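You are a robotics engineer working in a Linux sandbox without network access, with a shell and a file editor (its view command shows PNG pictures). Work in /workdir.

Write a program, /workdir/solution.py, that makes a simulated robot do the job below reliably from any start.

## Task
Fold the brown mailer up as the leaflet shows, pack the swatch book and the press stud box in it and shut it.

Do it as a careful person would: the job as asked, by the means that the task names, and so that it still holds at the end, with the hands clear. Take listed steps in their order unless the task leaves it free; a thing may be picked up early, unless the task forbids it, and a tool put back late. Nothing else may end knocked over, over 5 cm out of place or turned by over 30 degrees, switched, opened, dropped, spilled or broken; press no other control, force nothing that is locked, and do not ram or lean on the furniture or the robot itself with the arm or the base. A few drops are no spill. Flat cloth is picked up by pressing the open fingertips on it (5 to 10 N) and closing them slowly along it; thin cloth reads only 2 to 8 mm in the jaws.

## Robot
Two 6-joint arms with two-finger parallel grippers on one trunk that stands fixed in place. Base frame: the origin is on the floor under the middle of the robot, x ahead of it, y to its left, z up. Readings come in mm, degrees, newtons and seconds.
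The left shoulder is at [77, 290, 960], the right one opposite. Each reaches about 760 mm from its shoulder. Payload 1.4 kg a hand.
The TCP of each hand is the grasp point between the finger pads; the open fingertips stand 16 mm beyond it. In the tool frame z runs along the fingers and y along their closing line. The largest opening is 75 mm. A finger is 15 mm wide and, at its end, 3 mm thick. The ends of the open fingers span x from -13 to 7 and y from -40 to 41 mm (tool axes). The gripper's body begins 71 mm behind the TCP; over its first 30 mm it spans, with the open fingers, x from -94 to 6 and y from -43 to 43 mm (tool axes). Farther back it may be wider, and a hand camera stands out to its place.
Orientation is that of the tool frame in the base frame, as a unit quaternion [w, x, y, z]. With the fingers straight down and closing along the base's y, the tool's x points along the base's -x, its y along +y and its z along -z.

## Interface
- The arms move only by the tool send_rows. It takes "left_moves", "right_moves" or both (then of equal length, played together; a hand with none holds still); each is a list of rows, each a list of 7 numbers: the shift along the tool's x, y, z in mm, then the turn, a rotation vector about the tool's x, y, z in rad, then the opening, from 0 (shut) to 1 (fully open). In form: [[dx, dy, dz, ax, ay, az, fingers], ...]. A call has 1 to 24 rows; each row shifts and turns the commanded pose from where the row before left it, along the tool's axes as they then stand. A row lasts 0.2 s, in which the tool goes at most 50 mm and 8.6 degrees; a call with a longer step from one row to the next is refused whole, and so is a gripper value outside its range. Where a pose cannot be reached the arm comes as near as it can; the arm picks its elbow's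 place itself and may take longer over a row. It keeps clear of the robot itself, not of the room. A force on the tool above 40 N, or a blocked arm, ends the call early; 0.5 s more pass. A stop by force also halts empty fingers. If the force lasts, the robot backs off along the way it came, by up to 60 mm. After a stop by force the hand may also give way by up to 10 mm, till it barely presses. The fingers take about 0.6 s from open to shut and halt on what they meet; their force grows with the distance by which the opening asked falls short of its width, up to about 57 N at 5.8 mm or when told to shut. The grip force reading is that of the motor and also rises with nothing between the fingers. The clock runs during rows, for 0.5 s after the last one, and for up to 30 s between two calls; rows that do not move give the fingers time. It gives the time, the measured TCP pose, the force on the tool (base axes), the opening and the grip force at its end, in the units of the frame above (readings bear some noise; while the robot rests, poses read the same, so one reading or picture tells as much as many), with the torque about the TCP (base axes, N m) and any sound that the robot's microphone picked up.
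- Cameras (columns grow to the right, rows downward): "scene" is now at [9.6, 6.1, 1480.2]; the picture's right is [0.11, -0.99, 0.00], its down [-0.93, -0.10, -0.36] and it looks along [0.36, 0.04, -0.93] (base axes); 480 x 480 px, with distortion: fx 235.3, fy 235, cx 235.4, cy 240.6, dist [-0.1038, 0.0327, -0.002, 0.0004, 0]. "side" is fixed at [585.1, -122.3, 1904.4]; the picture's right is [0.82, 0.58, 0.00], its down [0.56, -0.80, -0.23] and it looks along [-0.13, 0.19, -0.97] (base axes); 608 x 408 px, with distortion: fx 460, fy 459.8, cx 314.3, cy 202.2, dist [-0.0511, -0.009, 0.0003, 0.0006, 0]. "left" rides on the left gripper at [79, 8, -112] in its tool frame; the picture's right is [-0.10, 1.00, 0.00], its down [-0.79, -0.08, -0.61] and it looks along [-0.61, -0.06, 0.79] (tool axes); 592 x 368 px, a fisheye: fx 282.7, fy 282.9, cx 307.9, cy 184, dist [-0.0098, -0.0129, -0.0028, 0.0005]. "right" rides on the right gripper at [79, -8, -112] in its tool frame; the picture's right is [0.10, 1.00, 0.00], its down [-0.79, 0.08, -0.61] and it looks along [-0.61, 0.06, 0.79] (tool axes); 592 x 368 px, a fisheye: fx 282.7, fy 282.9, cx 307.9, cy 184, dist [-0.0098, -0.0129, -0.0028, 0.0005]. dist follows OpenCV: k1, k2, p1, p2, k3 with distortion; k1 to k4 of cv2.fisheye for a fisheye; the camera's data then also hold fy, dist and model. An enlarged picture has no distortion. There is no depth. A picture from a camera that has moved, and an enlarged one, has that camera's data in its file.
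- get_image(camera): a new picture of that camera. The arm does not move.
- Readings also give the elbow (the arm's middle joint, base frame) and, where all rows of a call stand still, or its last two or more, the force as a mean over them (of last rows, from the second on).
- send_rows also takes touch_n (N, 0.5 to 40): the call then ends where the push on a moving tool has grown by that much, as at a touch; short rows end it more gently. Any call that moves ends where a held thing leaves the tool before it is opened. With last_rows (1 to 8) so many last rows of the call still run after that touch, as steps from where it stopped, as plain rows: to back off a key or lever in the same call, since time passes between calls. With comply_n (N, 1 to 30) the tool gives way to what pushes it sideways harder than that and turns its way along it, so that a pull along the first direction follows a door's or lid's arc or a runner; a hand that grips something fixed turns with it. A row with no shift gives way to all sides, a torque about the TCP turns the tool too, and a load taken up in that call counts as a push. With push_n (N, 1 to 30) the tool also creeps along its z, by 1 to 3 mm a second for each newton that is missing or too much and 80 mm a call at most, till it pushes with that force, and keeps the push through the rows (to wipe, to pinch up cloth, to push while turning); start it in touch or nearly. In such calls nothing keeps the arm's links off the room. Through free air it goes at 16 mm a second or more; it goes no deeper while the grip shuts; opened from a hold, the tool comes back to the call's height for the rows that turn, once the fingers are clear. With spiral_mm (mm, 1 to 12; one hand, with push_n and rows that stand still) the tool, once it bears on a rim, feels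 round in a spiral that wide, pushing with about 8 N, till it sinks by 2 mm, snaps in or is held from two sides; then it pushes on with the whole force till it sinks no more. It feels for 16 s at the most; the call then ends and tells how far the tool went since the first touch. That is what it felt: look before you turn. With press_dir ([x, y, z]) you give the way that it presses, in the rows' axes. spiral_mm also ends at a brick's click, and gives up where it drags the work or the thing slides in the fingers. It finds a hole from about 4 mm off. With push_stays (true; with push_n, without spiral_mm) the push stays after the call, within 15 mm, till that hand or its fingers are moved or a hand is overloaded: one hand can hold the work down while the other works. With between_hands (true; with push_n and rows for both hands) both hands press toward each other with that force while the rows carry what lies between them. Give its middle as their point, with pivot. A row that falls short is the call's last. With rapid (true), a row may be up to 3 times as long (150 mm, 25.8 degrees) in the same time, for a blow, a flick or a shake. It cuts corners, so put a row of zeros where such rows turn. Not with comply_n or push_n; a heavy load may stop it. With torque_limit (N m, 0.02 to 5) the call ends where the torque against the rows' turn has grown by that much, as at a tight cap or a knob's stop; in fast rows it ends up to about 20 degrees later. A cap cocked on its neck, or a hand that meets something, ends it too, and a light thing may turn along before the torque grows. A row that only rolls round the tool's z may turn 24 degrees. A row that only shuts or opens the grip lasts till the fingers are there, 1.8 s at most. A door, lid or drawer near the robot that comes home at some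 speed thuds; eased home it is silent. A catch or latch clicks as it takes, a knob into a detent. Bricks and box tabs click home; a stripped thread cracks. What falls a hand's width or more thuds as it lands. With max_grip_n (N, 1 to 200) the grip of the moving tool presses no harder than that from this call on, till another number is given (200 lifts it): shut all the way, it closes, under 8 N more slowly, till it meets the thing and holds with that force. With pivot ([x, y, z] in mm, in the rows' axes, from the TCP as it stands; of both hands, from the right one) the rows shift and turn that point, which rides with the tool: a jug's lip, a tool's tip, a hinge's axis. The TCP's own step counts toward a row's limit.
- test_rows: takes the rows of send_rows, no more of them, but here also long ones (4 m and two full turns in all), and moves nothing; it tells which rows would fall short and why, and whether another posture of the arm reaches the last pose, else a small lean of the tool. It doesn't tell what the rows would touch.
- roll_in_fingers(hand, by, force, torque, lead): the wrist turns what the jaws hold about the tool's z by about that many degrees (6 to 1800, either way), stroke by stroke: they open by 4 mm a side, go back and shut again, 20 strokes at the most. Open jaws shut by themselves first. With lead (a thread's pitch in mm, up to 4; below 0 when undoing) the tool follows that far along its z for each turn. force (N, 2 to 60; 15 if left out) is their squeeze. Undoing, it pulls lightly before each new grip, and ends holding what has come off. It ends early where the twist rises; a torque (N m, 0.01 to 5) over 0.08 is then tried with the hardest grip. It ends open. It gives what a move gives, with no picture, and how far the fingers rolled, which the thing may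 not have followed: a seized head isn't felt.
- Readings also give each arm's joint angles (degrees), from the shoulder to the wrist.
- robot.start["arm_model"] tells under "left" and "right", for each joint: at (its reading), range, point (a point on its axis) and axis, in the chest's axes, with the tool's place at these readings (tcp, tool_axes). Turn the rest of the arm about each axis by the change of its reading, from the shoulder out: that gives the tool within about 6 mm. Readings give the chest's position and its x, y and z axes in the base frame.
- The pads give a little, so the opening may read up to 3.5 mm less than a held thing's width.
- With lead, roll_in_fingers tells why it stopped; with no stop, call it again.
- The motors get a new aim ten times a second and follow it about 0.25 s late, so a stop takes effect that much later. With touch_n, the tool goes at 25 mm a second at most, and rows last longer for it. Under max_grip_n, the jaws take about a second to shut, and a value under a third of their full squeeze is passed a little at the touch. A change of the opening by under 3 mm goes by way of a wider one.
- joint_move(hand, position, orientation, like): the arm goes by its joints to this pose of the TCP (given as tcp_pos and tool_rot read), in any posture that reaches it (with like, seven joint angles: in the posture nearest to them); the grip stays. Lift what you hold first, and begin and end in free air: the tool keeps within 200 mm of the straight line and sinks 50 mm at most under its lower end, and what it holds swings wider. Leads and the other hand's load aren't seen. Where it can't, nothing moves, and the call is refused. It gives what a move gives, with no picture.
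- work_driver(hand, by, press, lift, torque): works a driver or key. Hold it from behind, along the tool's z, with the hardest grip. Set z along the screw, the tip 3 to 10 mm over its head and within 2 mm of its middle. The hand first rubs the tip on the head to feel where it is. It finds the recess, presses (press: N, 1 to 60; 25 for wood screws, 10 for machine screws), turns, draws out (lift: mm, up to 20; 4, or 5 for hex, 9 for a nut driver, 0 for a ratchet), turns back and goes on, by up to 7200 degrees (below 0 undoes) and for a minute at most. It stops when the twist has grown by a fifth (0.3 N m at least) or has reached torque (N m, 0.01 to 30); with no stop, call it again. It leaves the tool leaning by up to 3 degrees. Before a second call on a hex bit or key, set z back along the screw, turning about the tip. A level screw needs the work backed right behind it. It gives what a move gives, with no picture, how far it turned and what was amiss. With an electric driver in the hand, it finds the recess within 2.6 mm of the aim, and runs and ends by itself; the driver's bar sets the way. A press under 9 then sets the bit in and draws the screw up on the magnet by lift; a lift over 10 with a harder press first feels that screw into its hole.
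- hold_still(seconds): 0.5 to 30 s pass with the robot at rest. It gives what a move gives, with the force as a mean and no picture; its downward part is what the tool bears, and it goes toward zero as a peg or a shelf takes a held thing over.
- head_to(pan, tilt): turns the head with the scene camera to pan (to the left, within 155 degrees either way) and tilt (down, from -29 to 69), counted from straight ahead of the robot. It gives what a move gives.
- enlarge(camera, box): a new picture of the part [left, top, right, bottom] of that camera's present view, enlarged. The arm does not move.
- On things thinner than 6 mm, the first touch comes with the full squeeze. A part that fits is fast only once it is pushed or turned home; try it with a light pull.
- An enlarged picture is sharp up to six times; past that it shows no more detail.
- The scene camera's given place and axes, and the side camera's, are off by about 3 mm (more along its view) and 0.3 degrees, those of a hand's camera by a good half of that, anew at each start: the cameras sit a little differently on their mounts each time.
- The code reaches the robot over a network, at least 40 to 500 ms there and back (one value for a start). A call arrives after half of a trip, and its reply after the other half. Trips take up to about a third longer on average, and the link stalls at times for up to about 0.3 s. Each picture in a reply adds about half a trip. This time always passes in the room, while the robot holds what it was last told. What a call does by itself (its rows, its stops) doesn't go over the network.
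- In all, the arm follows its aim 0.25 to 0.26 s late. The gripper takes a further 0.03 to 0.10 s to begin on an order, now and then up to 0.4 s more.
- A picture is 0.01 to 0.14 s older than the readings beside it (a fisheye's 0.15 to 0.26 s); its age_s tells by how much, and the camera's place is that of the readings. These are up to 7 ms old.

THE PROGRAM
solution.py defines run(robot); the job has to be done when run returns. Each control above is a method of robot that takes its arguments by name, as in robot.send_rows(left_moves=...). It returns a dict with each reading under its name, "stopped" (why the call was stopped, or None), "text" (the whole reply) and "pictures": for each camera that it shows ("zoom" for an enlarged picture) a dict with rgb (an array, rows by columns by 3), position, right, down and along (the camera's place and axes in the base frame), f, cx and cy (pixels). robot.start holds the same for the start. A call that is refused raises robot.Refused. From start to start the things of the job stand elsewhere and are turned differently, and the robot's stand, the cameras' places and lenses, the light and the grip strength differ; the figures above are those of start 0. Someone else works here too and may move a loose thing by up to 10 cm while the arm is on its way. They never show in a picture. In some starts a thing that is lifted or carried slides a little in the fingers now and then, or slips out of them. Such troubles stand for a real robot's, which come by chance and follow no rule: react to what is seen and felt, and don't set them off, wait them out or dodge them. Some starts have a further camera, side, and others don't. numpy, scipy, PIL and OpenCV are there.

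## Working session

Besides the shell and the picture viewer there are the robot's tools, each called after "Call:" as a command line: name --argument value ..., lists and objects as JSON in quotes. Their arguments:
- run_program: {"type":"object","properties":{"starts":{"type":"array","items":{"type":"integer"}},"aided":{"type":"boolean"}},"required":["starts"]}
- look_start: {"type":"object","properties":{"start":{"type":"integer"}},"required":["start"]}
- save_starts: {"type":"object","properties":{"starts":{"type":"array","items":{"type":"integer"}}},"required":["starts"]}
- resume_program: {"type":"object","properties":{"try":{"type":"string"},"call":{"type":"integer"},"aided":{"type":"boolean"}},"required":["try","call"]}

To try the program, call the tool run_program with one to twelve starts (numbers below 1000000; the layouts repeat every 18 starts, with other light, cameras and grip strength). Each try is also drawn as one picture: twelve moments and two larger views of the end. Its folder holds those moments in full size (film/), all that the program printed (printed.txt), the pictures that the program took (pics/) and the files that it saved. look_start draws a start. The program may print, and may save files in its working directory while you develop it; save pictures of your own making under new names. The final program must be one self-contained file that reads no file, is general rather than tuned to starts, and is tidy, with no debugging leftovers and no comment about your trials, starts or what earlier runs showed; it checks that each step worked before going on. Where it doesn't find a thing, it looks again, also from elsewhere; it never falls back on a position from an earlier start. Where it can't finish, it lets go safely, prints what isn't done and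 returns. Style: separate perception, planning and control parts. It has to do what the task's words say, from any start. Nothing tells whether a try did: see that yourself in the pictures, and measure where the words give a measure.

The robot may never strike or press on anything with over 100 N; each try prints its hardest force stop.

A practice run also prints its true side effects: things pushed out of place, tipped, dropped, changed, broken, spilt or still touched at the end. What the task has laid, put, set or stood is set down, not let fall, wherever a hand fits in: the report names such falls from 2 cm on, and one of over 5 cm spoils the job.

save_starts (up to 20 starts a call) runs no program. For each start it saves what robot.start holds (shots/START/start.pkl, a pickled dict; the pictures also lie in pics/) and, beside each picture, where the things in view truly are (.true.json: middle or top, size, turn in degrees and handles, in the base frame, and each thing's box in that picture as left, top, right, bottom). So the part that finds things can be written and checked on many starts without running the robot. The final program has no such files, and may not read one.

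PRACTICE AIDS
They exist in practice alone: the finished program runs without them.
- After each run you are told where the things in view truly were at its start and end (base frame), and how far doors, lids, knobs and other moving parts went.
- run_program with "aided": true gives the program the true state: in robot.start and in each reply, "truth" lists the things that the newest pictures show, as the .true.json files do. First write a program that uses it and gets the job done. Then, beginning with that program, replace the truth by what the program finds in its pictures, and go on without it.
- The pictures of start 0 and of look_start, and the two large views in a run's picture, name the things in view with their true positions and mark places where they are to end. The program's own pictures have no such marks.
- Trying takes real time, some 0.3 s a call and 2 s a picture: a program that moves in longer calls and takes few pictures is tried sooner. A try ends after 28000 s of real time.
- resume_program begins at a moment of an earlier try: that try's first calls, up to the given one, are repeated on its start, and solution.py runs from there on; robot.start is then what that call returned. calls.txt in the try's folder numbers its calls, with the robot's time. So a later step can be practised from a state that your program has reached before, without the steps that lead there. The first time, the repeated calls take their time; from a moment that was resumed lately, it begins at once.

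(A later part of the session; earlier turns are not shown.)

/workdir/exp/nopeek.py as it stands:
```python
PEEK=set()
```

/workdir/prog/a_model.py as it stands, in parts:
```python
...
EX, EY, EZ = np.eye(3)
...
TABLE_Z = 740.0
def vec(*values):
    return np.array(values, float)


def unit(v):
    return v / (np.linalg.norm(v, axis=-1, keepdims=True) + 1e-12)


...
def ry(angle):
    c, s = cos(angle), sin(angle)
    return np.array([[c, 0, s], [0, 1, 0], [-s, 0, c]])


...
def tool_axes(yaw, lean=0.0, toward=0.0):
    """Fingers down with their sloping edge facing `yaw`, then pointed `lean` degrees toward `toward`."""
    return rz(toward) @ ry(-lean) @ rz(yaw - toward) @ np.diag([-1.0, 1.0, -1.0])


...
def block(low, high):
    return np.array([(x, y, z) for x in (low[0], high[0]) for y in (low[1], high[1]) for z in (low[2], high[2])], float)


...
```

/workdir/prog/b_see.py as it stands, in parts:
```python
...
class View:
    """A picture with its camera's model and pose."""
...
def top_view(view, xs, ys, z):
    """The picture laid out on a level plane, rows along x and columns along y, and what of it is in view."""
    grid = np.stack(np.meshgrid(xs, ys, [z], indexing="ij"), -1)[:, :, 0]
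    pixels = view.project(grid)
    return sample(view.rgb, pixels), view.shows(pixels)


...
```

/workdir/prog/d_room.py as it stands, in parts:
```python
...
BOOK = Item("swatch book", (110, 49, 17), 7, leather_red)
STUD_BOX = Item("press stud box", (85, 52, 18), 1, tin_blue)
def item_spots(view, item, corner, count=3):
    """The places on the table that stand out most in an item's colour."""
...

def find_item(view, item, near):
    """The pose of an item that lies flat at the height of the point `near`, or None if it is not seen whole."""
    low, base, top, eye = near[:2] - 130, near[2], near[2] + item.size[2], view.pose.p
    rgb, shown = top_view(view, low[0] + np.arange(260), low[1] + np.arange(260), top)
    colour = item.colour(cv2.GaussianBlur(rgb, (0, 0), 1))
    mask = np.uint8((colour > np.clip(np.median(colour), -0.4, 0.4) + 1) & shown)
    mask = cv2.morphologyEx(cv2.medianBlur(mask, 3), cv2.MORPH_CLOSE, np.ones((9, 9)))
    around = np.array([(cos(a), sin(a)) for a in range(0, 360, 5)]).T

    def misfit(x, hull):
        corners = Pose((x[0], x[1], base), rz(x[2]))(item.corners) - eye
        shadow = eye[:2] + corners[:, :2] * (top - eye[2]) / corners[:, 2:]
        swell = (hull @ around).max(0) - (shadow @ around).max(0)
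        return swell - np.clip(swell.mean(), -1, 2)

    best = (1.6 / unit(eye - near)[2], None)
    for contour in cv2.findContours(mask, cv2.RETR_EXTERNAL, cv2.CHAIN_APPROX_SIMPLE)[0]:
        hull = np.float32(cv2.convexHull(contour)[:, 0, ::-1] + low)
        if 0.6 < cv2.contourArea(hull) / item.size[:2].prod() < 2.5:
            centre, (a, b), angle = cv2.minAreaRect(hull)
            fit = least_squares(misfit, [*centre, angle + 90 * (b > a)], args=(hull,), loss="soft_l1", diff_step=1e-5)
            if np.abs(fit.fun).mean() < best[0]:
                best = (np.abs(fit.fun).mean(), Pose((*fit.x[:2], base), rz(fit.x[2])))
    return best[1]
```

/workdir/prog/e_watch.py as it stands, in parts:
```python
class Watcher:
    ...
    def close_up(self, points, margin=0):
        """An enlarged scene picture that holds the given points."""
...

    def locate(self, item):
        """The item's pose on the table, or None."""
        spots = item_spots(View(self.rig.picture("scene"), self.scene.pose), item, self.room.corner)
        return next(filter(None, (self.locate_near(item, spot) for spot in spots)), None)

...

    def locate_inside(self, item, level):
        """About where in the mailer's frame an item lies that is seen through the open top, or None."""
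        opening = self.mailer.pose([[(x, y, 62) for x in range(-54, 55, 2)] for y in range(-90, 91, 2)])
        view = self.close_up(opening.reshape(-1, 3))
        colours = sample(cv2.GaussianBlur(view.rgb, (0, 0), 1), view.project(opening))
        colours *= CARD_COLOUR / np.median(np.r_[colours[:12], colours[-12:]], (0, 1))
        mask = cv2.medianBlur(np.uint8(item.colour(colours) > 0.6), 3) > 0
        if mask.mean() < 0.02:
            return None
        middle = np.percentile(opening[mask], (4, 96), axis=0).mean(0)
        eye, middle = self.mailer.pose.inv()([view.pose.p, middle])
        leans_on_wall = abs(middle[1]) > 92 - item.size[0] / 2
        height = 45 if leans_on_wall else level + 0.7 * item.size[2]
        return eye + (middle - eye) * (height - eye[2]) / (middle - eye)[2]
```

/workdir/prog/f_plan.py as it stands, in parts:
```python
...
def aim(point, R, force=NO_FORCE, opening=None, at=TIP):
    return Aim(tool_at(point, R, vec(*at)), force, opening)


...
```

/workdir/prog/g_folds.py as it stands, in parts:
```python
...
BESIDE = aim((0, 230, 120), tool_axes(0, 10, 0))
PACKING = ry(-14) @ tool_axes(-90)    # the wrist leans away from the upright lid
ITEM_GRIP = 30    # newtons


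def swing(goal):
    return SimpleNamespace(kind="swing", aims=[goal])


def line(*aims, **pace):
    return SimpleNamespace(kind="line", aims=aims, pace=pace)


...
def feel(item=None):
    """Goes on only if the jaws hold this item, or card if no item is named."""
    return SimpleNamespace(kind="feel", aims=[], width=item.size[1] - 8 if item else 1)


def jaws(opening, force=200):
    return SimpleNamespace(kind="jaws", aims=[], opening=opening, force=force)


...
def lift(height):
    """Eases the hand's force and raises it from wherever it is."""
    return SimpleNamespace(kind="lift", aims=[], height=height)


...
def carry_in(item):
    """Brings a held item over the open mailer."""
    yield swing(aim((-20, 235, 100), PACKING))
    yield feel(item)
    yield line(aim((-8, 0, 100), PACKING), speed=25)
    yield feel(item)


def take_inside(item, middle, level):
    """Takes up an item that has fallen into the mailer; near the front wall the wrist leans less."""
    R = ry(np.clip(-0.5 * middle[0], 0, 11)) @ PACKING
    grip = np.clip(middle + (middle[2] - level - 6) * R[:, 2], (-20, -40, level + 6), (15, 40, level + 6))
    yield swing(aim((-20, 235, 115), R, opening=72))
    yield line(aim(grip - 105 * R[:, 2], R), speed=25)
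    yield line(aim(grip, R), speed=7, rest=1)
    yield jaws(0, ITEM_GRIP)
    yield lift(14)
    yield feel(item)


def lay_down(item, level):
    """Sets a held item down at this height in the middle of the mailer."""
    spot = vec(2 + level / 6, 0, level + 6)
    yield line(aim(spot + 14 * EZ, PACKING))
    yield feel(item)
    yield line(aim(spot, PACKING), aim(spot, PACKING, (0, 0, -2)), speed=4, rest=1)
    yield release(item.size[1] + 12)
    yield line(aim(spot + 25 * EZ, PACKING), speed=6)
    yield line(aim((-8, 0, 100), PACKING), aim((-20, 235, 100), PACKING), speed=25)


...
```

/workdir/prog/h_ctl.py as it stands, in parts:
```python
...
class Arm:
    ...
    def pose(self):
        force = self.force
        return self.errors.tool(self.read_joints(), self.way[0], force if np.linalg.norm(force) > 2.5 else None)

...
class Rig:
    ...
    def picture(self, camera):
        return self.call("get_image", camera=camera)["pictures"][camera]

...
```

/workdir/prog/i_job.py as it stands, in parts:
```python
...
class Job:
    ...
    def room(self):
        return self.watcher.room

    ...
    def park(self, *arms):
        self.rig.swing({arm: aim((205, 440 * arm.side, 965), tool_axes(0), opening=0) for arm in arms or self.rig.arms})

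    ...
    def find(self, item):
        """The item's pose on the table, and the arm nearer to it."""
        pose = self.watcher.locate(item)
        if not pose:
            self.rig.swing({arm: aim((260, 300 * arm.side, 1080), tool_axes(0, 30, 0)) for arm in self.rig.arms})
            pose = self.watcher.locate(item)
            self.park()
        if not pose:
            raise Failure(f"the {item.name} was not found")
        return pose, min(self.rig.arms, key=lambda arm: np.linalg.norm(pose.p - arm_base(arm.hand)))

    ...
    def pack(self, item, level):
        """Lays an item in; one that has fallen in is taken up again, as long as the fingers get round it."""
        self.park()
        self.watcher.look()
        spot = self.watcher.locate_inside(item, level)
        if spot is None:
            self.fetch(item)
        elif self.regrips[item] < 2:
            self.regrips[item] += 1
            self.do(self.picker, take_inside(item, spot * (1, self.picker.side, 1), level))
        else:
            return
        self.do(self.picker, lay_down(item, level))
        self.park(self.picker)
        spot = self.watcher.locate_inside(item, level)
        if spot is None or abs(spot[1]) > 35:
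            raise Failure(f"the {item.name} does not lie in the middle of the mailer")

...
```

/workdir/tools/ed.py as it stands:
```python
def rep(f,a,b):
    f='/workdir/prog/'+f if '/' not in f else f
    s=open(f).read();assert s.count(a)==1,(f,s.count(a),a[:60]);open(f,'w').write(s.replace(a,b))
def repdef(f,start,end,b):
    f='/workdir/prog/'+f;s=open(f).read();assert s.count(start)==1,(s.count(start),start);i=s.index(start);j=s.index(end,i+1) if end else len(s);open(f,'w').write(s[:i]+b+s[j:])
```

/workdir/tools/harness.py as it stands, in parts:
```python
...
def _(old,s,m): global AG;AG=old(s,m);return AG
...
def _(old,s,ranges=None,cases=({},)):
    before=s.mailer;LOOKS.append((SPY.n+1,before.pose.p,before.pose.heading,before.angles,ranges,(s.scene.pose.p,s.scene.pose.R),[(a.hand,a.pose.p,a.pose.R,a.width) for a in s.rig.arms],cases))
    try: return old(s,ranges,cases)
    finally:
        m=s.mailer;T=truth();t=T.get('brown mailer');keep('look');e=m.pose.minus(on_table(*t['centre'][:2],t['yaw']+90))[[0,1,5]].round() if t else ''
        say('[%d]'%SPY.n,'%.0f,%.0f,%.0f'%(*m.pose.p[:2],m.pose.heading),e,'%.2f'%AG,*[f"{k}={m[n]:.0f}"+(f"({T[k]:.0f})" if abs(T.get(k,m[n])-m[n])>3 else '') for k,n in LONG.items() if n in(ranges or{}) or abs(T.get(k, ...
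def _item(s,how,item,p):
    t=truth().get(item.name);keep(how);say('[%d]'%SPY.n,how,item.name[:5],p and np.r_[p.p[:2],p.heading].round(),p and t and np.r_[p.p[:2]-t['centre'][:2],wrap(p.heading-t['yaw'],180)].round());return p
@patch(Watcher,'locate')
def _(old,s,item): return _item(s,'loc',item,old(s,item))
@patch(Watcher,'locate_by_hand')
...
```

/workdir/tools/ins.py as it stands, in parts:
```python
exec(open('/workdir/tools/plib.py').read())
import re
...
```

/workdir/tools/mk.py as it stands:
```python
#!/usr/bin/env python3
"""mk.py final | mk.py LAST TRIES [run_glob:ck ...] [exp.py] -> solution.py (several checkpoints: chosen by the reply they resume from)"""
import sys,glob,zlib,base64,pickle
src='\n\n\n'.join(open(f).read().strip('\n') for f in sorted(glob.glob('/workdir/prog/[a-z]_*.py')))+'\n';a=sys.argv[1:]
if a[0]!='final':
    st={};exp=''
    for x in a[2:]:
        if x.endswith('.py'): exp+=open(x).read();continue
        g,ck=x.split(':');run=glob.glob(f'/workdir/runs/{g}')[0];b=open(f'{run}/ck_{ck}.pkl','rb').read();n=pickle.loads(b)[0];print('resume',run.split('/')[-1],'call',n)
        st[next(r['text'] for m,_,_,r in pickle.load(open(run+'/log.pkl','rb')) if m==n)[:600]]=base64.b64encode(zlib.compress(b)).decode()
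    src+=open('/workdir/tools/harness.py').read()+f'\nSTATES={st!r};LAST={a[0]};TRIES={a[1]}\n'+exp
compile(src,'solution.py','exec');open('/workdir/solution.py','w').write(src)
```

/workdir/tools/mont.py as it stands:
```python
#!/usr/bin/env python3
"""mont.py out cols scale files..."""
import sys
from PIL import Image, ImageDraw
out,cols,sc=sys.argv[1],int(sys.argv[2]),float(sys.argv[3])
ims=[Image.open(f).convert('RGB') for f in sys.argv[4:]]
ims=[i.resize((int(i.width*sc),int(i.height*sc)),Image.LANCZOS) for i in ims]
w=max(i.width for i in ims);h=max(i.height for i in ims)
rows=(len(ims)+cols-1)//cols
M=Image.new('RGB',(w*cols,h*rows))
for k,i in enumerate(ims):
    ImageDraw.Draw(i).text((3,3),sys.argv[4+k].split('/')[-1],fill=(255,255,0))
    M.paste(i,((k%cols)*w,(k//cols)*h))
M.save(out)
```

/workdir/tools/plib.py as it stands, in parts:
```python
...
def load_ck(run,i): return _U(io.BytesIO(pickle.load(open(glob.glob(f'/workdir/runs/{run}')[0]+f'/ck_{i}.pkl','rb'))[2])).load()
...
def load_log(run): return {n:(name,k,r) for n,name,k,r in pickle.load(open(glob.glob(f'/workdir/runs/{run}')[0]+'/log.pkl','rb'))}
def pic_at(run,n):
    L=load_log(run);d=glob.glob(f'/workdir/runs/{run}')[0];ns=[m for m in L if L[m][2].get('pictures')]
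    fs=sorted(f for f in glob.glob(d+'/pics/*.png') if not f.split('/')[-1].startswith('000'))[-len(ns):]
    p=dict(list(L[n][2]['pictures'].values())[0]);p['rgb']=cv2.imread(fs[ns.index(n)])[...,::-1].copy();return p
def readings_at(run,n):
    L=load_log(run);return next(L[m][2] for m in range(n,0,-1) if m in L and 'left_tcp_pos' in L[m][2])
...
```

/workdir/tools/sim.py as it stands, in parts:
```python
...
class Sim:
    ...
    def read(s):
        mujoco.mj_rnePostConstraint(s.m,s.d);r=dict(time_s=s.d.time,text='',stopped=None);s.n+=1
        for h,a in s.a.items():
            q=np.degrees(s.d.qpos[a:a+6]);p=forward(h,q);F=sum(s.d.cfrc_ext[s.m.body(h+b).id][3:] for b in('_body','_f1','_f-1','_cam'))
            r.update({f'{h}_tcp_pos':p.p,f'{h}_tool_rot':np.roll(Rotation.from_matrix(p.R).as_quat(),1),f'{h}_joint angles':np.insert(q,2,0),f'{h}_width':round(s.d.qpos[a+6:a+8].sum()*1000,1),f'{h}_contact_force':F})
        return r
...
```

View /workdir/pics/m.png

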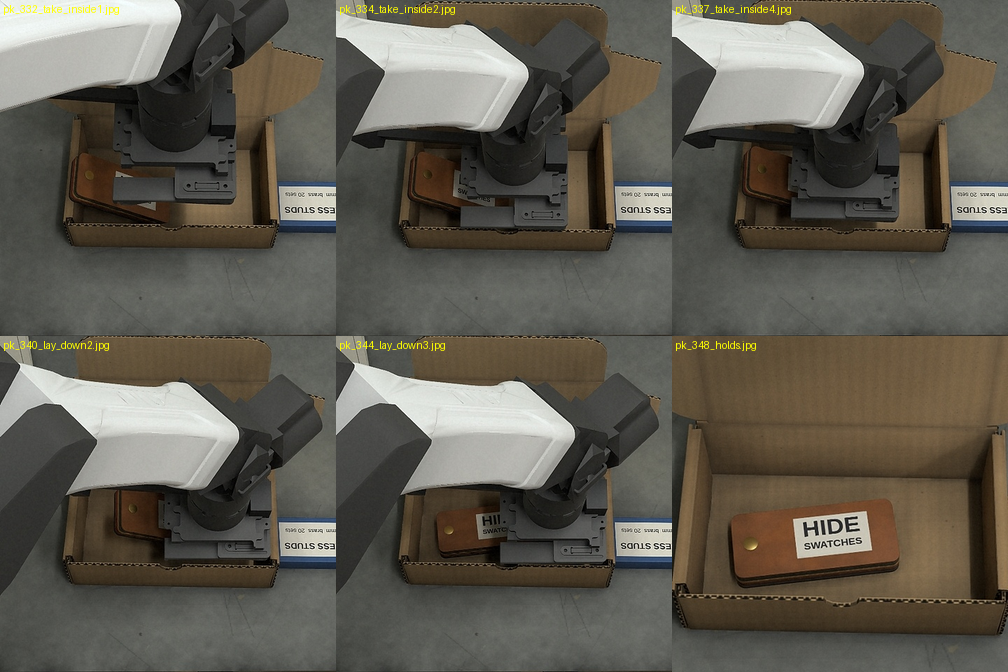

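Call:
resume_program --try "070_start91" --call 326 --aided true

```text
start 91: the program ran to its end; ended at 891 s after 149 calls; force stops 0; side effects: stud box was dropped, not set down; press stud box was let fall 9 cm into its place; picture: runs/072_start91/film.png
truly, at the start (base frame, mm): brown mailer middle [400.0, 24.0, 741.0], turned -99.0 degrees; swatch book middle [398.0, 350.0, 748.0], turned 32.0 degrees; brown mailer inside top [404.0, 23.0, 743.0], turned -99.0 degrees; press stud box middle [481.0, -319.0, 749.0], turned -173.0 degrees; brown mailer right front ear middle [294.0, -87.0, 741.0], turned to -0.0 degrees (shut 90.0, open 0.0); brown mailer right outer wall middle [380.0, -109.0, 741.0], turned to -0.0 degrees (shut 90.0, open 0.0); brown mailer right wall top middle [375.0, -142.0, 741.0], turned to 0.0 degrees (shut 90.0, open 0.0); brown mailer right inner wall middle [370.0, -175.0, 741.0], turned to 0.0 degrees (shut 90.0, open 0.0); brown mailer front wall middle [312.0, 37.0, 741.0], turned to 0.0 degrees (shut 90.0, open 0.0); brown mailer right back ear middle [468.0, -114.0, 741.0], turned to 0.0 degrees (shut 90.0, open 0.0); brown mailer back wall middle [489.0, 10.0, 741.0], turned to -0.0 degrees (shut 90.0, open 0.0); brown mailer right lid wing middle [559.0, -116.0, 741.0], turned to 0.0 degrees (shut 90.0, open 0.0); brown mailer left front ear middle [332.0, 162.0, 741.0], turned to -0.0 degrees (shut 90.0, open 0.0); brown mailer lid middle [576.0, -3.0, 741.0], turned to -0.0 degrees (shut 90.0, open 0.0); brown mailer left outer wall middle [421.0, 156.0, 741.0], turned to -0.0 degrees (shut 90.0, open 0.0); mailer leaflet middle [645.0, 399.0, 873.0], turned -77.0 degrees
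truly, at the end (base frame, mm): brown mailer middle [399.0, 11.0, 741.0], turned -91.0 degrees; swatch book middle [402.0, 23.0, 751.0], turned -82.0 degrees; brown mailer inside top [403.0, 11.0, 743.0], turned -91.0 degrees; press stud box middle [386.0, -141.0, 749.0], turned 89.0 degrees; brown mailer left wall top middle [401.0, 111.0, 803.0], turned to 81.4 degrees (shut 90.0, open 0.0); brown mailer left lid wing middle [469.0, 124.0, 861.0], turned to 0.0 degrees (shut 90.0, open 0.0); brown mailer left outer wall middle [401.0, 114.0, 772.0], turned to 89.6 degrees (shut 90.0, open 0.0); brown mailer left inner wall middle [401.0, 107.0, 774.0], turned to 97.9 degrees (shut 90.0, open 0.0); brown mailer right wall top middle [397.0, -90.0, 803.0], turned to 80.3 degrees (shut 90.0, open 0.0); brown mailer right front ear middle [361.0, -89.0, 773.0], turned to 89.5 degrees (shut 90.0, open 0.0); brown mailer right lid wing middle [464.0, -105.0, 861.0], turned to -1.2 degrees (shut 90.0, open 0.0); brown mailer right outer wall middle [396.0, -93.0, 772.0], turned to 89.6 degrees (shut 90.0, open 0.0)
truly, parts that move: brown mailer right front ear turns from 90 (shut) to 0 (open) degrees: -0 at the start, -0 to 89.5 on the way, 89.5 at the end; brown mailer right outer wall turns from 90 (shut) to 0 (open) degrees: -0 at the start, -0 to 89.6 on the way, 89.6 at the end; brown mailer right wall top turns from 90 (shut) to 0 (open) degrees: 0 at the start, 0 to 80.3 on the way, 80.3 at the end; brown mailer right inner wall turns from 90 (shut) to 0 (open) degrees: 0 at the start, 0 to 99 on the way, 99 at the end; brown mailer front wall turns from 90 (shut) to 0 (open) degrees: 0 at the start, 0 to 85.9 on the way, 85.1 at the end; brown mailer right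 back ear turns from 90 (shut) to 0 (open) degrees: 0 at the start, 0 to 89.5 on the way, 89.5 at the end; brown mailer back wall turns from 90 (shut) to 0 (open) degrees: -0 at the start, -0 to 86.1 on the way, 86.1 at the end; brown mailer right lid wing turns from 90 (shut) to 0 (open) degrees: 0 at the start, -1.2 to 0 on the way, -1.2 at the end
```

```bash
cd /workdir; cut -c1-170 runs/072_start91/out.txt | head -14; grep -n "def best_grip" -B32 -A22 prog/f_plan.py; ls runs/072_start91/pics/*.png | sed -n 4,10p;  python3 tools/mont.py pics/m.png 3 0.7 $(ls runs/072_start91/pics/*.png | sed -n 6,8p)
```

```text
[328] 402,11,-0 [-1.  2.  1.] 0.94
[329] holds [-13.   47.6  45. ] (array([-14.,  50.,  42.]), -91.0, 36)
[343] holds [-2.5 14.7 14.8] (array([-0., 12., 11.]), -82.0, 0)
== CK 7 pack the swatch book call 343 t 735.5
[345] 398,12,-1 [-1.  1.  0.] 0.96
[346] holds None (array([  -9., -153.,    9.]), 89.0, 0)
[350] loc press None None
[353] loc press [ 385. -142.   90.] [-1. -1.  1.]
[357] hand press None None
!! FAIL 357 the press stud box is not where it was
[369] 398,12,-1 [-1.  1. -0.] 0.97
[370] holds None (array([  -9., -153.,    9.]), 89.0, 0)
[374] loc press None None
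[377] loc press [ 385. -142.   90.] [-1. -1.  1.]
94-        self.distance = cv2.distanceTransform(free, cv2.DIST_L2, 5)
95-
96-    def cells(self, points):
97-        return np.int32(np.clip(points[..., :2] - self.corner + 100, 0, TABLE_SIZE + 199))
98-
99-    def gap(self, points):
100-        cells = self.cells(points)
101-        return self.distance[cells[..., 0], cells[..., 1]].min(-1)
102-
103-    def places(self, item, hand, near):
104-        """Free poses for an item within a hand's reach, the roomiest and nearest first."""
105-        spots = np.array([(*self.corner + (x, y), TABLE_Z) for x in range(34, 420, 8) for y in range(34, 1050, 8)])
106-        spots = spots[np.linalg.norm((spots - arm_base(hand))[:, :2], axis=1) < 500]
107-        headings = np.arange(0, 180, 15)
108-        feet = np.array([spots[:, None] + item.foot @ rz(heading).T for heading in headings])
109-        gaps, edges = self.gap(feet), (feet[..., :2] - self.corner).min((2, 3))
110-        costs = np.linalg.norm(spots - near, axis=1) + shortfall(gaps, 30) ** 2 + shortfall(edges, 20) ** 2
111-        usable = np.argwhere((gaps > 14) & (edges > 6))
112-        for turn, spot in usable[costs[tuple(usable.T)].argsort()[:600]]:
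113-            for half_turn in (0, 180):
114-                yield Pose(spots[spot], rz(headings[turn] + half_turn))
115-
116-
117-def comfort(errors, room, pose, others=()):
118-    """Above zero where an arm can come down to this tool pose within its limits and clear of the room."""
119-    return min(min(4 * errors.joints(backed_off(pose, back))[1] + back / 2 - 8,
120-                   room.arm_gap(errors.hand, backed_off(pose, back), others) - 8) for back in (0, 50, 100))
121-
122-
123-ANY_LEAN = (0, 10, -10, 20, -20, 30, -30, 38, 45)
124-
125-
126:def best_grip(errors, room, pose, leans=(0,), others=()):
127-    """The first comfortable tool pose across the width of an item at `pose`, in the item's frame, and its comfort."""
128-    best = (None, -np.inf)
129-    for lean in leans:
130-        for yaw in (0, 180):
131-            grip = tool_at((0, 0, 1.5 + 7.5 * abs(sin(lean))), tool_axes(yaw, lean, yaw))
132-            best = max(best, (grip, comfort(errors, room, pose @ grip, others)), key=lambda pair: pair[1])
133-        if best[1] > 8:
134-            break
135-    return best
136-
137-
138-def parking_pose(room, places, giver, grip, taker, leans=(0,)):
139-    """The first of `places` at which one arm can set an item down with `grip` and another take it, or None."""
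140-    return next((place for place in places
141-                 if comfort(giver, room, place @ grip) > 0 and best_grip(taker, room, place, leans)[1] > 8), None)
142-
143-
144-def calibration_poses(errors, room, frame):
145-    """Tool poses from which a hand's camera sees the working place in many different ways."""
146-    side = SIDE[errors.hand]
147-    target = frame((40, 20 * side, 0))
148-    azimuth = atan2(*(target - arm_base(errors.hand))[1::-1])
runs/072_start91/pics/395_zoom.png
runs/072_start91/pics/397_zoom.png
runs/072_start91/pics/398_zoom.png
runs/072_start91/pics/399_scene.png
runs/072_start91/pics/400_zoom.png
runs/072_start91/pics/401_zoom.png
runs/072_start91/pics/402_zoom.png
```

View /workdir/pics/m.png

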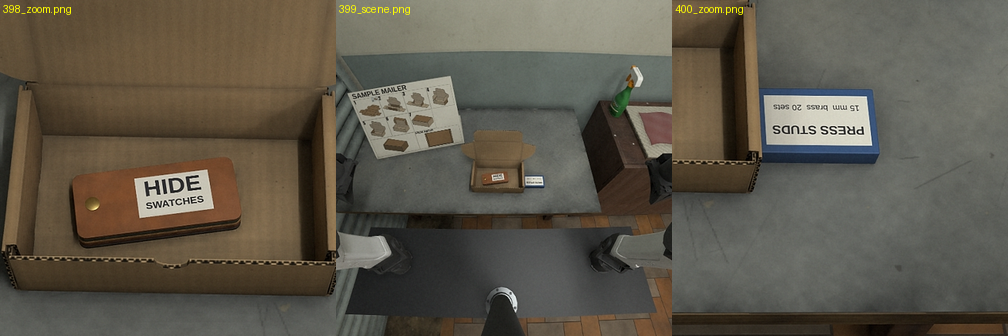

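```bash
cd /workdir; cat > /tmp/t.py <<'EOF'
exec(open('/workdir/tools/plib.py').read())
run='072_start91';J=load_ck(run,7);L=load_log(run)
print([(n,L[n][0],L[n][1].get('camera')) for n in range(346,358)])
ims=[]
near=vec(385,-142,TABLE_Z);item=STUD_BOX
for n in range(347,358):
    if not L[n][2].get('pictures') or L[n][0]=='get_image' and L[n][1]['camera']=='scene': continue
    p=pic_at(run,n)
    if L[n][0]=='get_image':
        J.rig.readings=readings_at(run,n);a=J.right;view=View(p,a.pose@a.errors.camera);print('hand',a.pose.p,view.pose.p)
    else: view=View(p,J.watcher.scene.pose)
    low,top=near[:2]-130,near[2]+18
    rgb,shown=top_view(view,low[0]+np.arange(260),low[1]+np.arange(260),top)
    if shown.mean()<.3: continue
    colour=item.colour(cv2.GaussianBlur(rgb,(0,0),1))
    mask=np.uint8((colour>np.clip(np.median(colour),-.4,.4)+1)&shown)
    mask=cv2.morphologyEx(cv2.medianBlur(mask,3),cv2.MORPH_CLOSE,np.ones((9,9)))
    print(n,np.median(colour),find_item(view,item,near))
    ims.append(np.vstack([np.uint8(rgb)[::-1,::-1],np.repeat(mask[::-1,::-1,None]*255,3,2)]))
cv2.imwrite('pics/m.png',np.hstack(ims)[...,::-1])
EOF
python3 /tmp/t.py
```

```text
[(346, 'enlarge', 'scene'), (347, 'get_image', 'scene'), (348, 'enlarge', 'scene'), (349, 'enlarge', 'scene'), (350, 'enlarge', 'scene'), (351, 'send_rows', None), (352, 'get_image', 'scene'), (353, 'enlarge', 'scene'), (354, 'send_rows', None), (355, 'send_rows', None), (356, 'get_image', 'right'), (357, 'enlarge', 'scene')]
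348 -0.12477945 <__main__.Pose object at 0x7f7cd10b0bf0>
353 -0.1325334 <__main__.Pose object at 0x7f7cd10b0ef0>
hand [ 383.7 -141.7  862.4] [377.7 -63.  975.7]
356 -0.28649545 None
357 -0.119932204 None
```

View /workdir/pics/m.png

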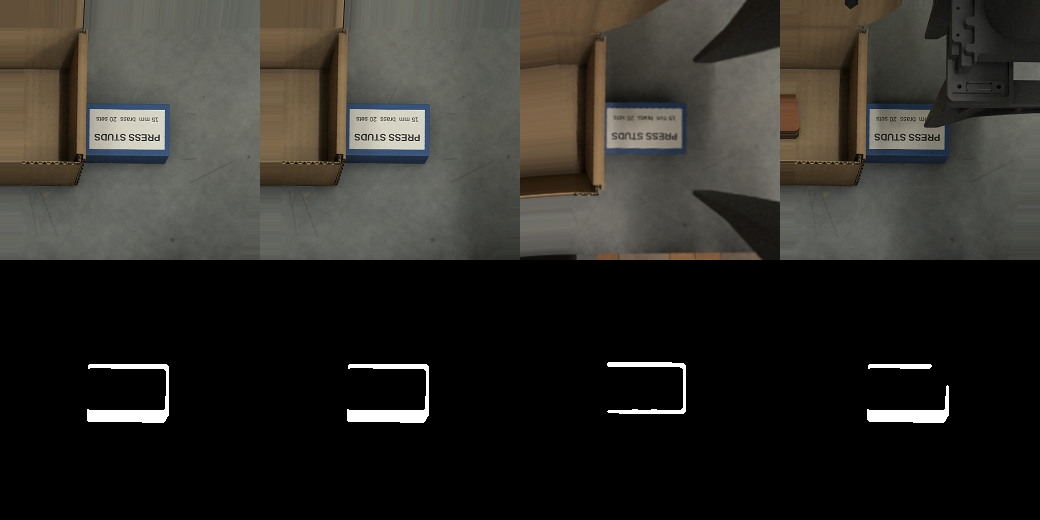

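```bash
cd /workdir; cat > /tmp/e.py <<'EOF'
exec(open('/workdir/tools/ed.py').read())
rep('d_room.py','''def find_item(view, item, near):
    """The pose of an item that lies flat at the height of the point `near`, or None if it is not seen whole."""''','''def find_item(view, item, near, whole=True):
    """The pose of an item that lies flat near a point, or None; unless `whole`, an edge of it may be hidden."""''')
rep('d_room.py','best = (1.6 / unit(eye - near)[2], None)','best = ((1.6 if whole else 4.5) / unit(eye - near)[2], None)')
repdef('e_watch.py','    def locate(self','    def locate_inside','''    def locate(self, item, whole=True):
        """The item's pose on the table, or None."""
        spots = item_spots(View(self.rig.picture("scene"), self.scene.pose), item, self.room.corner)
        return next(filter(None, (self.locate_near(item, spot, whole) for spot in spots)), None)

    def locate_near(self, item, spot, whole=True):
        return find_item(self.close_up(spot + block((-110, -110, 0), (110, 110, 0))), item, spot, whole)

    def locate_by_hand(self, arm, item, near):
        """The pose of an item under a hand: by that hand's camera if it can tell, else by the scene camera."""
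        view = View(self.rig.picture(arm.hand), arm.pose @ arm.errors.camera)
        return find_item(view, item, near) or self.locate_near(item, near) or find_item(view, item, near, whole=False)

''')
rep('i_job.py','''            pose = self.watcher.locate(item)
            self.park()''','''            pose = self.watcher.locate(item) or self.watcher.locate(item, whole=False)
            self.park()''')
rep('/workdir/tools/harness.py',"def _(old,s,item): return _item(s,'loc',item,old(s,item))","def _(old,s,item,whole=True): return _item(s,'loc',item,old(s,item,whole))")
EOF
python3 /tmp/e.py; sed -i 's/print(n,np.median(colour),find_item(view,item,near))/q=find_item(view,item,near,False);print(n,q and (q.p,q.heading))/' /tmp/t.py; python3 /tmp/t.py | tail -5; python3 tools/mk.py 10 6 072_start91:7 exp/nopeek.py
```

```text
348 (array([ 385.2, -141.5,  740. ]), 89.71801305961802)
353 (array([ 385.2, -141.5,  740. ]), 89.71801305961802)
hand [ 383.7 -141.7  862.4] [377.7 -63.  975.7]
356 (array([ 386.5, -138.2,  740. ]), 89.32346715150368)
357 None
resume 072_start91 call 343
```

Call:
resume_program --try "072_start91" --call 343 --aided true

```text
start 91: the program ran to its end; ended at 983 s after 104 calls; force stops 0; side effects: none; picture: runs/073_start91/film.png
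truly, at the start (base frame, mm): brown mailer middle [400.0, 24.0, 741.0], turned -99.0 degrees; swatch book middle [398.0, 350.0, 748.0], turned 32.0 degrees; brown mailer inside top [404.0, 23.0, 743.0], turned -99.0 degrees; press stud box middle [481.0, -319.0, 749.0], turned -173.0 degrees; brown mailer right front ear middle [294.0, -87.0, 741.0], turned to -0.0 degrees (shut 90.0, open 0.0); brown mailer right outer wall middle [380.0, -109.0, 741.0], turned to -0.0 degrees (shut 90.0, open 0.0); brown mailer right wall top middle [375.0, -142.0, 741.0], turned to 0.0 degrees (shut 90.0, open 0.0); brown mailer right inner wall middle [370.0, -175.0, 741.0], turned to 0.0 degrees (shut 90.0, open 0.0); brown mailer front wall middle [312.0, 37.0, 741.0], turned to 0.0 degrees (shut 90.0, open 0.0); brown mailer right back ear middle [468.0, -114.0, 741.0], turned to 0.0 degrees (shut 90.0, open 0.0); brown mailer back wall middle [489.0, 10.0, 741.0], turned to -0.0 degrees (shut 90.0, open 0.0); brown mailer right lid wing middle [559.0, -116.0, 741.0], turned to 0.0 degrees (shut 90.0, open 0.0); brown mailer left front ear middle [332.0, 162.0, 741.0], turned to -0.0 degrees (shut 90.0, open 0.0); brown mailer lid middle [576.0, -3.0, 741.0], turned to -0.0 degrees (shut 90.0, open 0.0); brown mailer left outer wall middle [421.0, 156.0, 741.0], turned to -0.0 degrees (shut 90.0, open 0.0); mailer leaflet middle [645.0, 399.0, 873.0], turned -77.0 degrees
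truly, at the end (base frame, mm): brown mailer middle [397.0, 11.0, 741.0], turned -91.0 degrees; swatch book middle [400.0, 24.0, 751.0], turned -82.0 degrees; brown mailer inside top [401.0, 11.0, 743.0], turned -91.0 degrees; press stud box middle [400.0, 10.0, 769.0], turned -91.0 degrees; brown mailer left front ear middle [365.0, 112.0, 773.0], turned to 89.5 degrees (shut 90.0, open 0.0); brown mailer left wall top middle [400.0, 111.0, 802.0], turned to 93.4 degrees (shut 90.0, open 0.0); brown mailer left outer wall middle [400.0, 115.0, 772.0], turned to 89.5 degrees (shut 90.0, open 0.0); brown mailer left inner wall middle [400.0, 108.0, 772.0], turned to 85.9 degrees (shut 90.0, open 0.0); brown mailer right front ear middle [360.0, -88.0, 773.0], turned to 89.5 degrees (shut 90.0, open 0.0); brown mailer right wall top middle [395.0, -89.0, 802.0], turned to 92.4 degrees (shut 90.0, open 0.0); brown mailer left lid wing middle [402.0, 101.0, 778.0], turned to 96.7 degrees (shut 90.0, open 0.0); brown mailer right outer wall middle [395.0, -92.0, 772.0], turned to 89.5 degrees (shut 90.0, open 0.0)
truly, parts that move: brown mailer right front ear turns from 90 (shut) to 0 (open) degrees: -0 at the start, -0 to 90 on the way, 89.5 at the end; brown mailer right outer wall turns from 90 (shut) to 0 (open) degrees: -0 at the start, -0 to 90.4 on the way, 89.5 at the end; brown mailer right wall top turns from 90 (shut) to 0 (open) degrees: 0 at the start, 0 to 93.8 on the way, 92.4 at the end; brown mailer right inner wall turns from 90 (shut) to 0 (open) degrees: 0 at the start, 0 to 99 on the way, 86.9 at the end; brown mailer front wall turns from 90 (shut) to 0 (open) degrees: 0 at the start, 0 to 85.9 on the way, 85.2 at the end; brown mailer right back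 ear turns from 90 (shut) to 0 (open) degrees: 0 at the start, 0 to 90 on the way, 89.5 at the end; brown mailer back wall turns from 90 (shut) to 0 (open) degrees: -0 at the start, -0 to 89.2 on the way, 89.2 at the end; brown mailer right lid wing turns from 90 (shut) to 0 (open) degrees: 0 at the start, -7.8 to 159.1 on the way, 94.9 at the end
```

```bash
cd /workdir; cat > exp/drop2.py <<'EOF'
PEEK=set()
_carry=carry_in;DROP={BOOK:22,STUD_BOX:45}
def carry_in(item):
    if item not in DROP:
        yield from _carry(item);return
    y=DROP.pop(item);at=lambda y,**k:aim((-8-12*y/235,y,100),PACKING,**k)
    yield swing(at(235))
    yield line(at(y+25),at(0,opening=66),speed=25,rest=3)
    yield jaws(0,ITEM_GRIP)
    yield feel(item)
EOF
python3 tools/mk.py 8 6 065_start91:6 exp/drop2.py
```

```text
resume 065_start91 call 290
```

Call:
resume_program --try "065_start91" --call 290 --aided true

```text
start 91: the program ran to its end; ended at 787 s after 86 calls; force stops 0; side effects: press stud box was let fall 5 cm into its place; picture: runs/074_start91/film.png
truly, at the start (base frame, mm): brown mailer middle [400.0, 24.0, 741.0], turned -99.0 degrees; swatch book middle [398.0, 350.0, 748.0], turned 32.0 degrees; brown mailer inside top [404.0, 23.0, 743.0], turned -99.0 degrees; press stud box middle [481.0, -319.0, 749.0], turned -173.0 degrees; brown mailer right front ear middle [294.0, -87.0, 741.0], turned to -0.0 degrees (shut 90.0, open 0.0); brown mailer right outer wall middle [380.0, -109.0, 741.0], turned to -0.0 degrees (shut 90.0, open 0.0); brown mailer right wall top middle [375.0, -142.0, 741.0], turned to 0.0 degrees (shut 90.0, open 0.0); brown mailer right inner wall middle [370.0, -175.0, 741.0], turned to 0.0 degrees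 (shut 90.0, open 0.0); brown mailer front wall middle [312.0, 37.0, 741.0], turned to 0.0 degrees (shut 90.0, open 0.0); brown mailer right back ear middle [468.0, -114.0, 741.0], turned to 0.0 degrees (shut 90.0, open 0.0); brown mailer back wall middle [489.0, 10.0, 741.0], turned to -0.0 degrees (shut 90.0, open 0.0); brown mailer right lid wing middle [559.0, -116.0, 741.0], turned to 0.0 degrees (shut 90.0, open 0.0); brown mailer left front ear middle [332.0, 162.0, 741.0], turned to -0.0 degrees (shut 90.0, open 0.0); brown mailer lid middle [576.0, -3.0, 741.0], turned to -0.0 degrees (shut 90.0, open 0.0); brown mailer left outer wall middle [421.0, 156.0, 741.0], turned to -0.0 degrees (shut 90.0, open 0.0); mailer leaflet middle [645.0, 399.0, 873.0], turned -77.0 degrees
truly, at the end (base frame, mm): brown mailer middle [400.0, 10.0, 741.0], turned -91.0 degrees; swatch book middle [404.0, 6.0, 751.0], turned -90.0 degrees; brown mailer inside top [404.0, 10.0, 743.0], turned -91.0 degrees; press stud box middle [398.0, -21.0, 769.0], turned 83.0 degrees; brown mailer left front ear middle [366.0, 111.0, 773.0], turned to 89.5 degrees (shut 90.0, open 0.0); brown mailer left wall top middle [401.0, 110.0, 803.0], turned to 81.4 degrees (shut 90.0, open 0.0); brown mailer left lid wing middle [469.0, 123.0, 861.0], turned to 0.0 degrees (shut 90.0, open 0.0); brown mailer left outer wall middle [401.0, 113.0, 772.0], turned to 89.6 degrees (shut 90.0, open 0.0); brown mailer left inner wall middle [401.0, 106.0, 774.0], turned to 97.9 degrees (shut 90.0, open 0.0); brown mailer right front ear middle [363.0, -90.0, 773.0], turned to 89.5 degrees (shut 90.0, open 0.0); brown mailer right wall top middle [398.0, -90.0, 803.0], turned to 80.2 degrees (shut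 90.0, open 0.0); brown mailer right lid wing middle [466.0, -106.0, 861.0], turned to -1.2 degrees (shut 90.0, open 0.0); brown mailer right outer wall middle [398.0, -94.0, 772.0], turned to 89.6 degrees (shut 90.0, open 0.0)
truly, parts that move: brown mailer right front ear turns from 90 (shut) to 0 (open) degrees: -0 at the start, -0 to 89.5 on the way, 89.5 at the end; brown mailer right outer wall turns from 90 (shut) to 0 (open) degrees: -0 at the start, -0 to 89.6 on the way, 89.6 at the end; brown mailer right wall top turns from 90 (shut) to 0 (open) degrees: 0 at the start, 0 to 80.2 on the way, 80.2 at the end; brown mailer right inner wall turns from 90 (shut) to 0 (open) degrees: 0 at the start, 0 to 99.1 on the way, 99.1 at the end; brown mailer front wall turns from 90 (shut) to 0 (open) degrees: 0 at the start, 0 to 85.9 on the way, 85.1 at the end; brown mailer right back ear turns from 90 (shut) to 0 (open) degrees: 0 at the start, 0 to 89.5 on the way, 89.5 at the end; brown mailer back wall turns from 90 (shut) to 0 (open) degrees: -0 at the start, -0 to 86.1 on the way, 86.1 at the end; brown mailer right lid wing turns from 90 (shut) to 0 (open) degrees: 0 at the start, -1.2 to 0 on the way, -1.2 at the end
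```

```bash
cd /workdir; cut -c1-170 runs/074_start91/out.txt | head -40; grep take_inside runs/074_start91/det.txt | cut -c1-120; python3 tools/mont.py pics/m.png 4 0.5 runs/074_start91/pk_*holds*
```

```text
[292] 402,7,-0 [-1.  1.  1.] 0.96
[293] holds None (array([ -5., 409.,   8.]), 0.0, 0)
[295] loc swatc [395. 418. 180.] [-4.  2. -0.]
[297] hand swatc [396. 418.   0.] [-3.  2.  0.]
!! FAIL 305 the left hand is empty
[317] 402,7,-0 [-1.  1.  1.] 0.95
[318] holds [-8.  46.3 45. ] (array([-9., 47., 42.]), -96.0, 35)
[332] holds [ 2.7 -0.5 14.8] (array([ 2., -1., 11.]), -90.0, 0)
== CK 7 pack the swatch book call 332 t 711.9
[334] 399,11,-1 [-1.  1.  0.] 0.96
[335] holds None (array([ 160., -343.,    9.]), -120.0, 0)
[337] loc press [ 556. -333.   60.] [1. 1. 0.]
[340] hand press [ 558. -330.   60.] [3. 4. 0.]
!! FAIL 349 the right hand is empty
[361] 399,11,-1 [-1.  1.  0.] 0.87
[362] holds [ -7.1 -59.   45. ] (array([-12., -67.,  53.]), 89.0, 37)
[376] holds [ -2.6 -30.7  32.5] (array([ -0., -32.,  29.]), 83.0, 0)
== CK 8 pack the press stud bo call 376 t 787.2
319 l take_inside 0 swing tip [-19. 236. 113.] err [ 1.  1. -2.] F [ 0.1  0.2 -0.3] w 71.5 0.2
320 l take_inside 1 line tip [-19.  41. 112.] err [ 1.  1. -1.] F [ 1.3 -1.9  0. ] w 71.5 0.2
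321 l take_inside 2 line tip [ 3. 37. 12.] err [ 5. -3.  3.] F [-0.5 -1.2 -1.8] w 71.4 0.0
322 l take_inside 3 jaws tip [ 0. 39.  9.] err [ 2. -1. -0.] F [ 0.1 -0.1 -1.6] w 50.1 26.1
323 l take_inside 4 lift tip [-4. 41. 21.] err [-2.  1. -2.] F [-0.7 -0.   1.5] w 50.1 26.1
323 l take_inside 5 feel tip [-4. 41. 21.] err [-2.  1. -2.] F [-0.7 -0.   1.5] w 50.1 26.1
363 r take_inside 0 swing tip [ -21. -239.  116.] err [-1. -4.  1.] F [0.8 1.4 0.8] w 72.2 0.2
364 r take_inside 1 line tip [-24. -43. 129.] err [-1. -3. -1.] F [0.9 1.2 1.1] w 72.2 0.0
365 r take_inside 2 line tip [ -5. -40.  29.] err [-1. -0.  3.] F [ 1.3  0.1 -0.5] w 72.2 0.1
366 r take_inside 3 jaws tip [ -6. -41.  26.] err [-2. -1. -0.] F [ 0.4 -0.2 -1.2] w 53.4 26.0
367 r take_inside 4 lift tip [ -7. -40.  40.] err [-3. -0. -0.] F [-0.6 -0.2  1.3] w 53.4 27.1
367 r take_inside 5 feel tip [ -7. -40.  40.] err [-3. -0. -0.] F [-0.6 -0.2  1.3] w 53.4 27.1
```

View /workdir/pics/m.png

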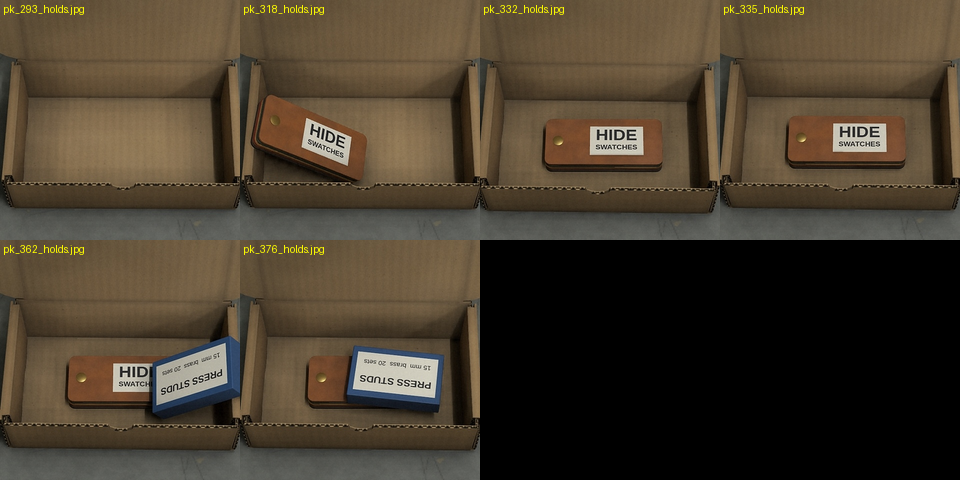

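```bash
cd /workdir; cat > /tmp/e.py <<'EOF'
exec(open('/workdir/tools/ed.py').read())
rep('g_folds.py','''    yield swing(aim((-20, 235, 115), R, opening=72))
    yield line(aim(grip - 105 * R[:, 2], R), speed=25)
    yield line(aim(grip, R), speed=7, rest=1)
    yield jaws(0, ITEM_GRIP)
    yield lift(14)
    yield feel(item)
''','''    yield swing(aim((-20, 235, 115), R, opening=72))
    yield line(aim(grip - 105 * R[:, 2], R), speed=25)
    yield line(aim(grip, R), speed=7, rest=1)
    yield jaws(0, ITEM_GRIP)
    yield feel(item)
    yield line(aim(grip + 15 * EZ, R), OVER_MAILER)
    yield feel(item)
''')
rep('g_folds.py','yield line(aim((-8, 0, 100), PACKING), speed=25)','yield line(OVER_MAILER, speed=25)')
rep('g_folds.py','yield line(aim((-8, 0, 100), PACKING), aim((-20, 235, 100), PACKING), speed=25)','yield line(OVER_MAILER, BY_MAILER, speed=25)')
rep('g_folds.py','yield swing(aim((-20, 235, 100), PACKING))','yield swing(BY_MAILER)')
rep('g_folds.py','''PACKING = ry(-14) @ tool_axes(-90)    # the wrist leans away from the upright lid
ITEM_GRIP = 30    # newtons
''','')
rep('g_folds.py','def carry_in(item):','''ITEM_GRIP = 30
PACKING = ry(-14) @ tool_axes(-90)    # the wrist leans away from the upright lid
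BY_MAILER, OVER_MAILER = aim((-20, 235, 100), PACKING), aim((-8, 0, 100), PACKING)


def carry_in(item):''')
rep('i_job.py','self.regrips[item] < 2','self.regrips[item] < 3')
rep('i_job.py','abs(spot[1]) > 35','abs(spot[1]) > 15')
EOF
python3 /tmp/e.py; sed -i 's/DROP={BOOK:22,STUD_BOX:45}/DROP={BOOK:-10,STUD_BOX:45}/' exp/drop2.py; python3 tools/mk.py 8 6 065_start91:6 exp/drop2.py; grep -n "class Aim" -A28 prog/f_plan.py
```

```text
resume 065_start91 call 290
8:class Aim:
9-    """What a hand is to do at one moment: its true pose, the force it exerts, its opening in mm."""
10-
11-    def __init__(self, pose, force=NO_FORCE, opening=None):
12-        self.pose, self.force, self.opening = pose, np.asarray(force, float), opening
13-
14-    def toward(self, other, share):
15-        turn = from_rotvec(to_rotvec(other.pose.R @ self.pose.R.T) * share)
16-        tip = self.pose(TIP) + (other.pose(TIP) - self.pose(TIP)) * share
17-        return Aim(tool_at(tip, turn @ self.pose.R), self.force + (other.force - self.force) * share, other.opening)
18-
19-    def placed(self, frame, side):
20-        """An aim that was planned for the left hand in `frame`, for the hand on `side` and in the base frame."""
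21-        mirror = np.diag([1.0, side, 1.0])
22-        pose = Pose(mirror @ self.pose.p, mirror @ self.pose.R @ mirror)
23-        return Aim(frame @ pose, frame.R @ mirror @ self.force, self.opening)
24-
25-
26-def aim(point, R, force=NO_FORCE, opening=None, at=TIP):
27-    return Aim(tool_at(point, R, vec(*at)), force, opening)
28-
29-
30-def backed_off(pose, distance):
31-    return pose @ Pose((0, 0, -distance))
32-
33-
34-# ---- laying the work out ----------------------------------------------------
35-
36-BLANK_MIDDLE = vec(35, 0, 0)
```

Call:
resume_program --try "065_start91" --call 290 --aided true

```text
start 91: the program ran to its end; ended at 834 s after 113 calls; force stops 0; side effects: swatches was dropped, not set down; swatch book was let fall 8 cm into its place; picture: runs/075_start91/film.png
truly, at the start (base frame, mm): brown mailer middle [400.0, 24.0, 741.0], turned -99.0 degrees; swatch book middle [398.0, 350.0, 748.0], turned 32.0 degrees; brown mailer inside top [404.0, 23.0, 743.0], turned -99.0 degrees; press stud box middle [481.0, -319.0, 749.0], turned -173.0 degrees; brown mailer right front ear middle [294.0, -87.0, 741.0], turned to -0.0 degrees (shut 90.0, open 0.0); brown mailer right outer wall middle [380.0, -109.0, 741.0], turned to -0.0 degrees (shut 90.0, open 0.0); brown mailer right wall top middle [375.0, -142.0, 741.0], turned to 0.0 degrees (shut 90.0, open 0.0); brown mailer right inner wall middle [370.0, -175.0, 741.0], turned to 0.0 degrees (shut 90.0, open 0.0); brown mailer front wall middle [312.0, 37.0, 741.0], turned to 0.0 degrees (shut 90.0, open 0.0); brown mailer right back ear middle [468.0, -114.0, 741.0], turned to 0.0 degrees (shut 90.0, open 0.0); brown mailer back wall middle [489.0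, 10.0, 741.0], turned to -0.0 degrees (shut 90.0, open 0.0); brown mailer right lid wing middle [559.0, -116.0, 741.0], turned to 0.0 degrees (shut 90.0, open 0.0); brown mailer left front ear middle [332.0, 162.0, 741.0], turned to -0.0 degrees (shut 90.0, open 0.0); brown mailer lid middle [576.0, -3.0, 741.0], turned to -0.0 degrees (shut 90.0, open 0.0); brown mailer left outer wall middle [421.0, 156.0, 741.0], turned to -0.0 degrees (shut 90.0, open 0.0); mailer leaflet middle [645.0, 399.0, 873.0], turned -77.0 degrees
truly, at the end (base frame, mm): brown mailer middle [400.0, 5.0, 741.0], turned -91.0 degrees; swatch book middle [403.0, 5.0, 751.0], turned -91.0 degrees; brown mailer inside top [404.0, 5.0, 743.0], turned -91.0 degrees; press stud box middle [400.0, 4.0, 769.0], turned 86.0 degrees; brown mailer left front ear middle [367.0, 106.0, 773.0], turned to 89.5 degrees (shut 90.0, open 0.0); brown mailer left wall top middle [402.0, 105.0, 803.0], turned to 81.4 degrees (shut 90.0, open 0.0); brown mailer left lid wing middle [470.0, 118.0, 861.0], turned to 0.0 degrees (shut 90.0, open 0.0); brown mailer right front ear middle [363.0, -95.0, 773.0], turned to 89.5 degrees (shut 90.0, open 0.0); brown mailer right wall top middle [399.0, -95.0, 803.0], turned to 80.2 degrees (shut 90.0, open 0.0); brown mailer left outer wall middle [402.0, 108.0, 772.0], turned to 89.6 degrees (shut 90.0, open 0.0); brown mailer right lid wing middle [466.0, -111.0, 861.0], turned to -1.2 degrees (shut 90.0, open 0.0); brown mailer left inner wall middle [402.0, 101.0, 774.0], turned to 97.9 degrees (shut 90.0, open 0.0); brown mailer right outer wall middle [399.0, -99.0, 772.0], turned to 89.6 degrees (shut 90.0, open 0.0); brown mailer right inner wall middle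 [399.0, -92.0, 774.0], turned to 99.1 degrees (shut 90.0, open 0.0)
truly, parts that move: brown mailer right front ear turns from 90 (shut) to 0 (open) degrees: -0 at the start, -0 to 89.5 on the way, 89.5 at the end; brown mailer right outer wall turns from 90 (shut) to 0 (open) degrees: -0 at the start, -0 to 89.6 on the way, 89.6 at the end; brown mailer right wall top turns from 90 (shut) to 0 (open) degrees: 0 at the start, 0 to 80.2 on the way, 80.2 at the end; brown mailer right inner wall turns from 90 (shut) to 0 (open) degrees: 0 at the start, 0 to 99.1 on the way, 99.1 at the end; brown mailer front wall turns from 90 (shut) to 0 (open) degrees: 0 at the start, 0 to 85.9 on the way, 84.8 at the end; brown mailer right back ear turns from 90 (shut) to 0 (open) degrees: 0 at the start, 0 to 89.5 on the way, 89.5 at the end; brown mailer back wall turns from 90 (shut) to 0 (open) degrees: -0 at the start, -0 to 86.1 on the way, 86.1 at the end; brown mailer right lid wing turns from 90 (shut) to 0 (open) degrees: 0 at the start, -1.2 to 0 on the way, -1.2 at the end
```

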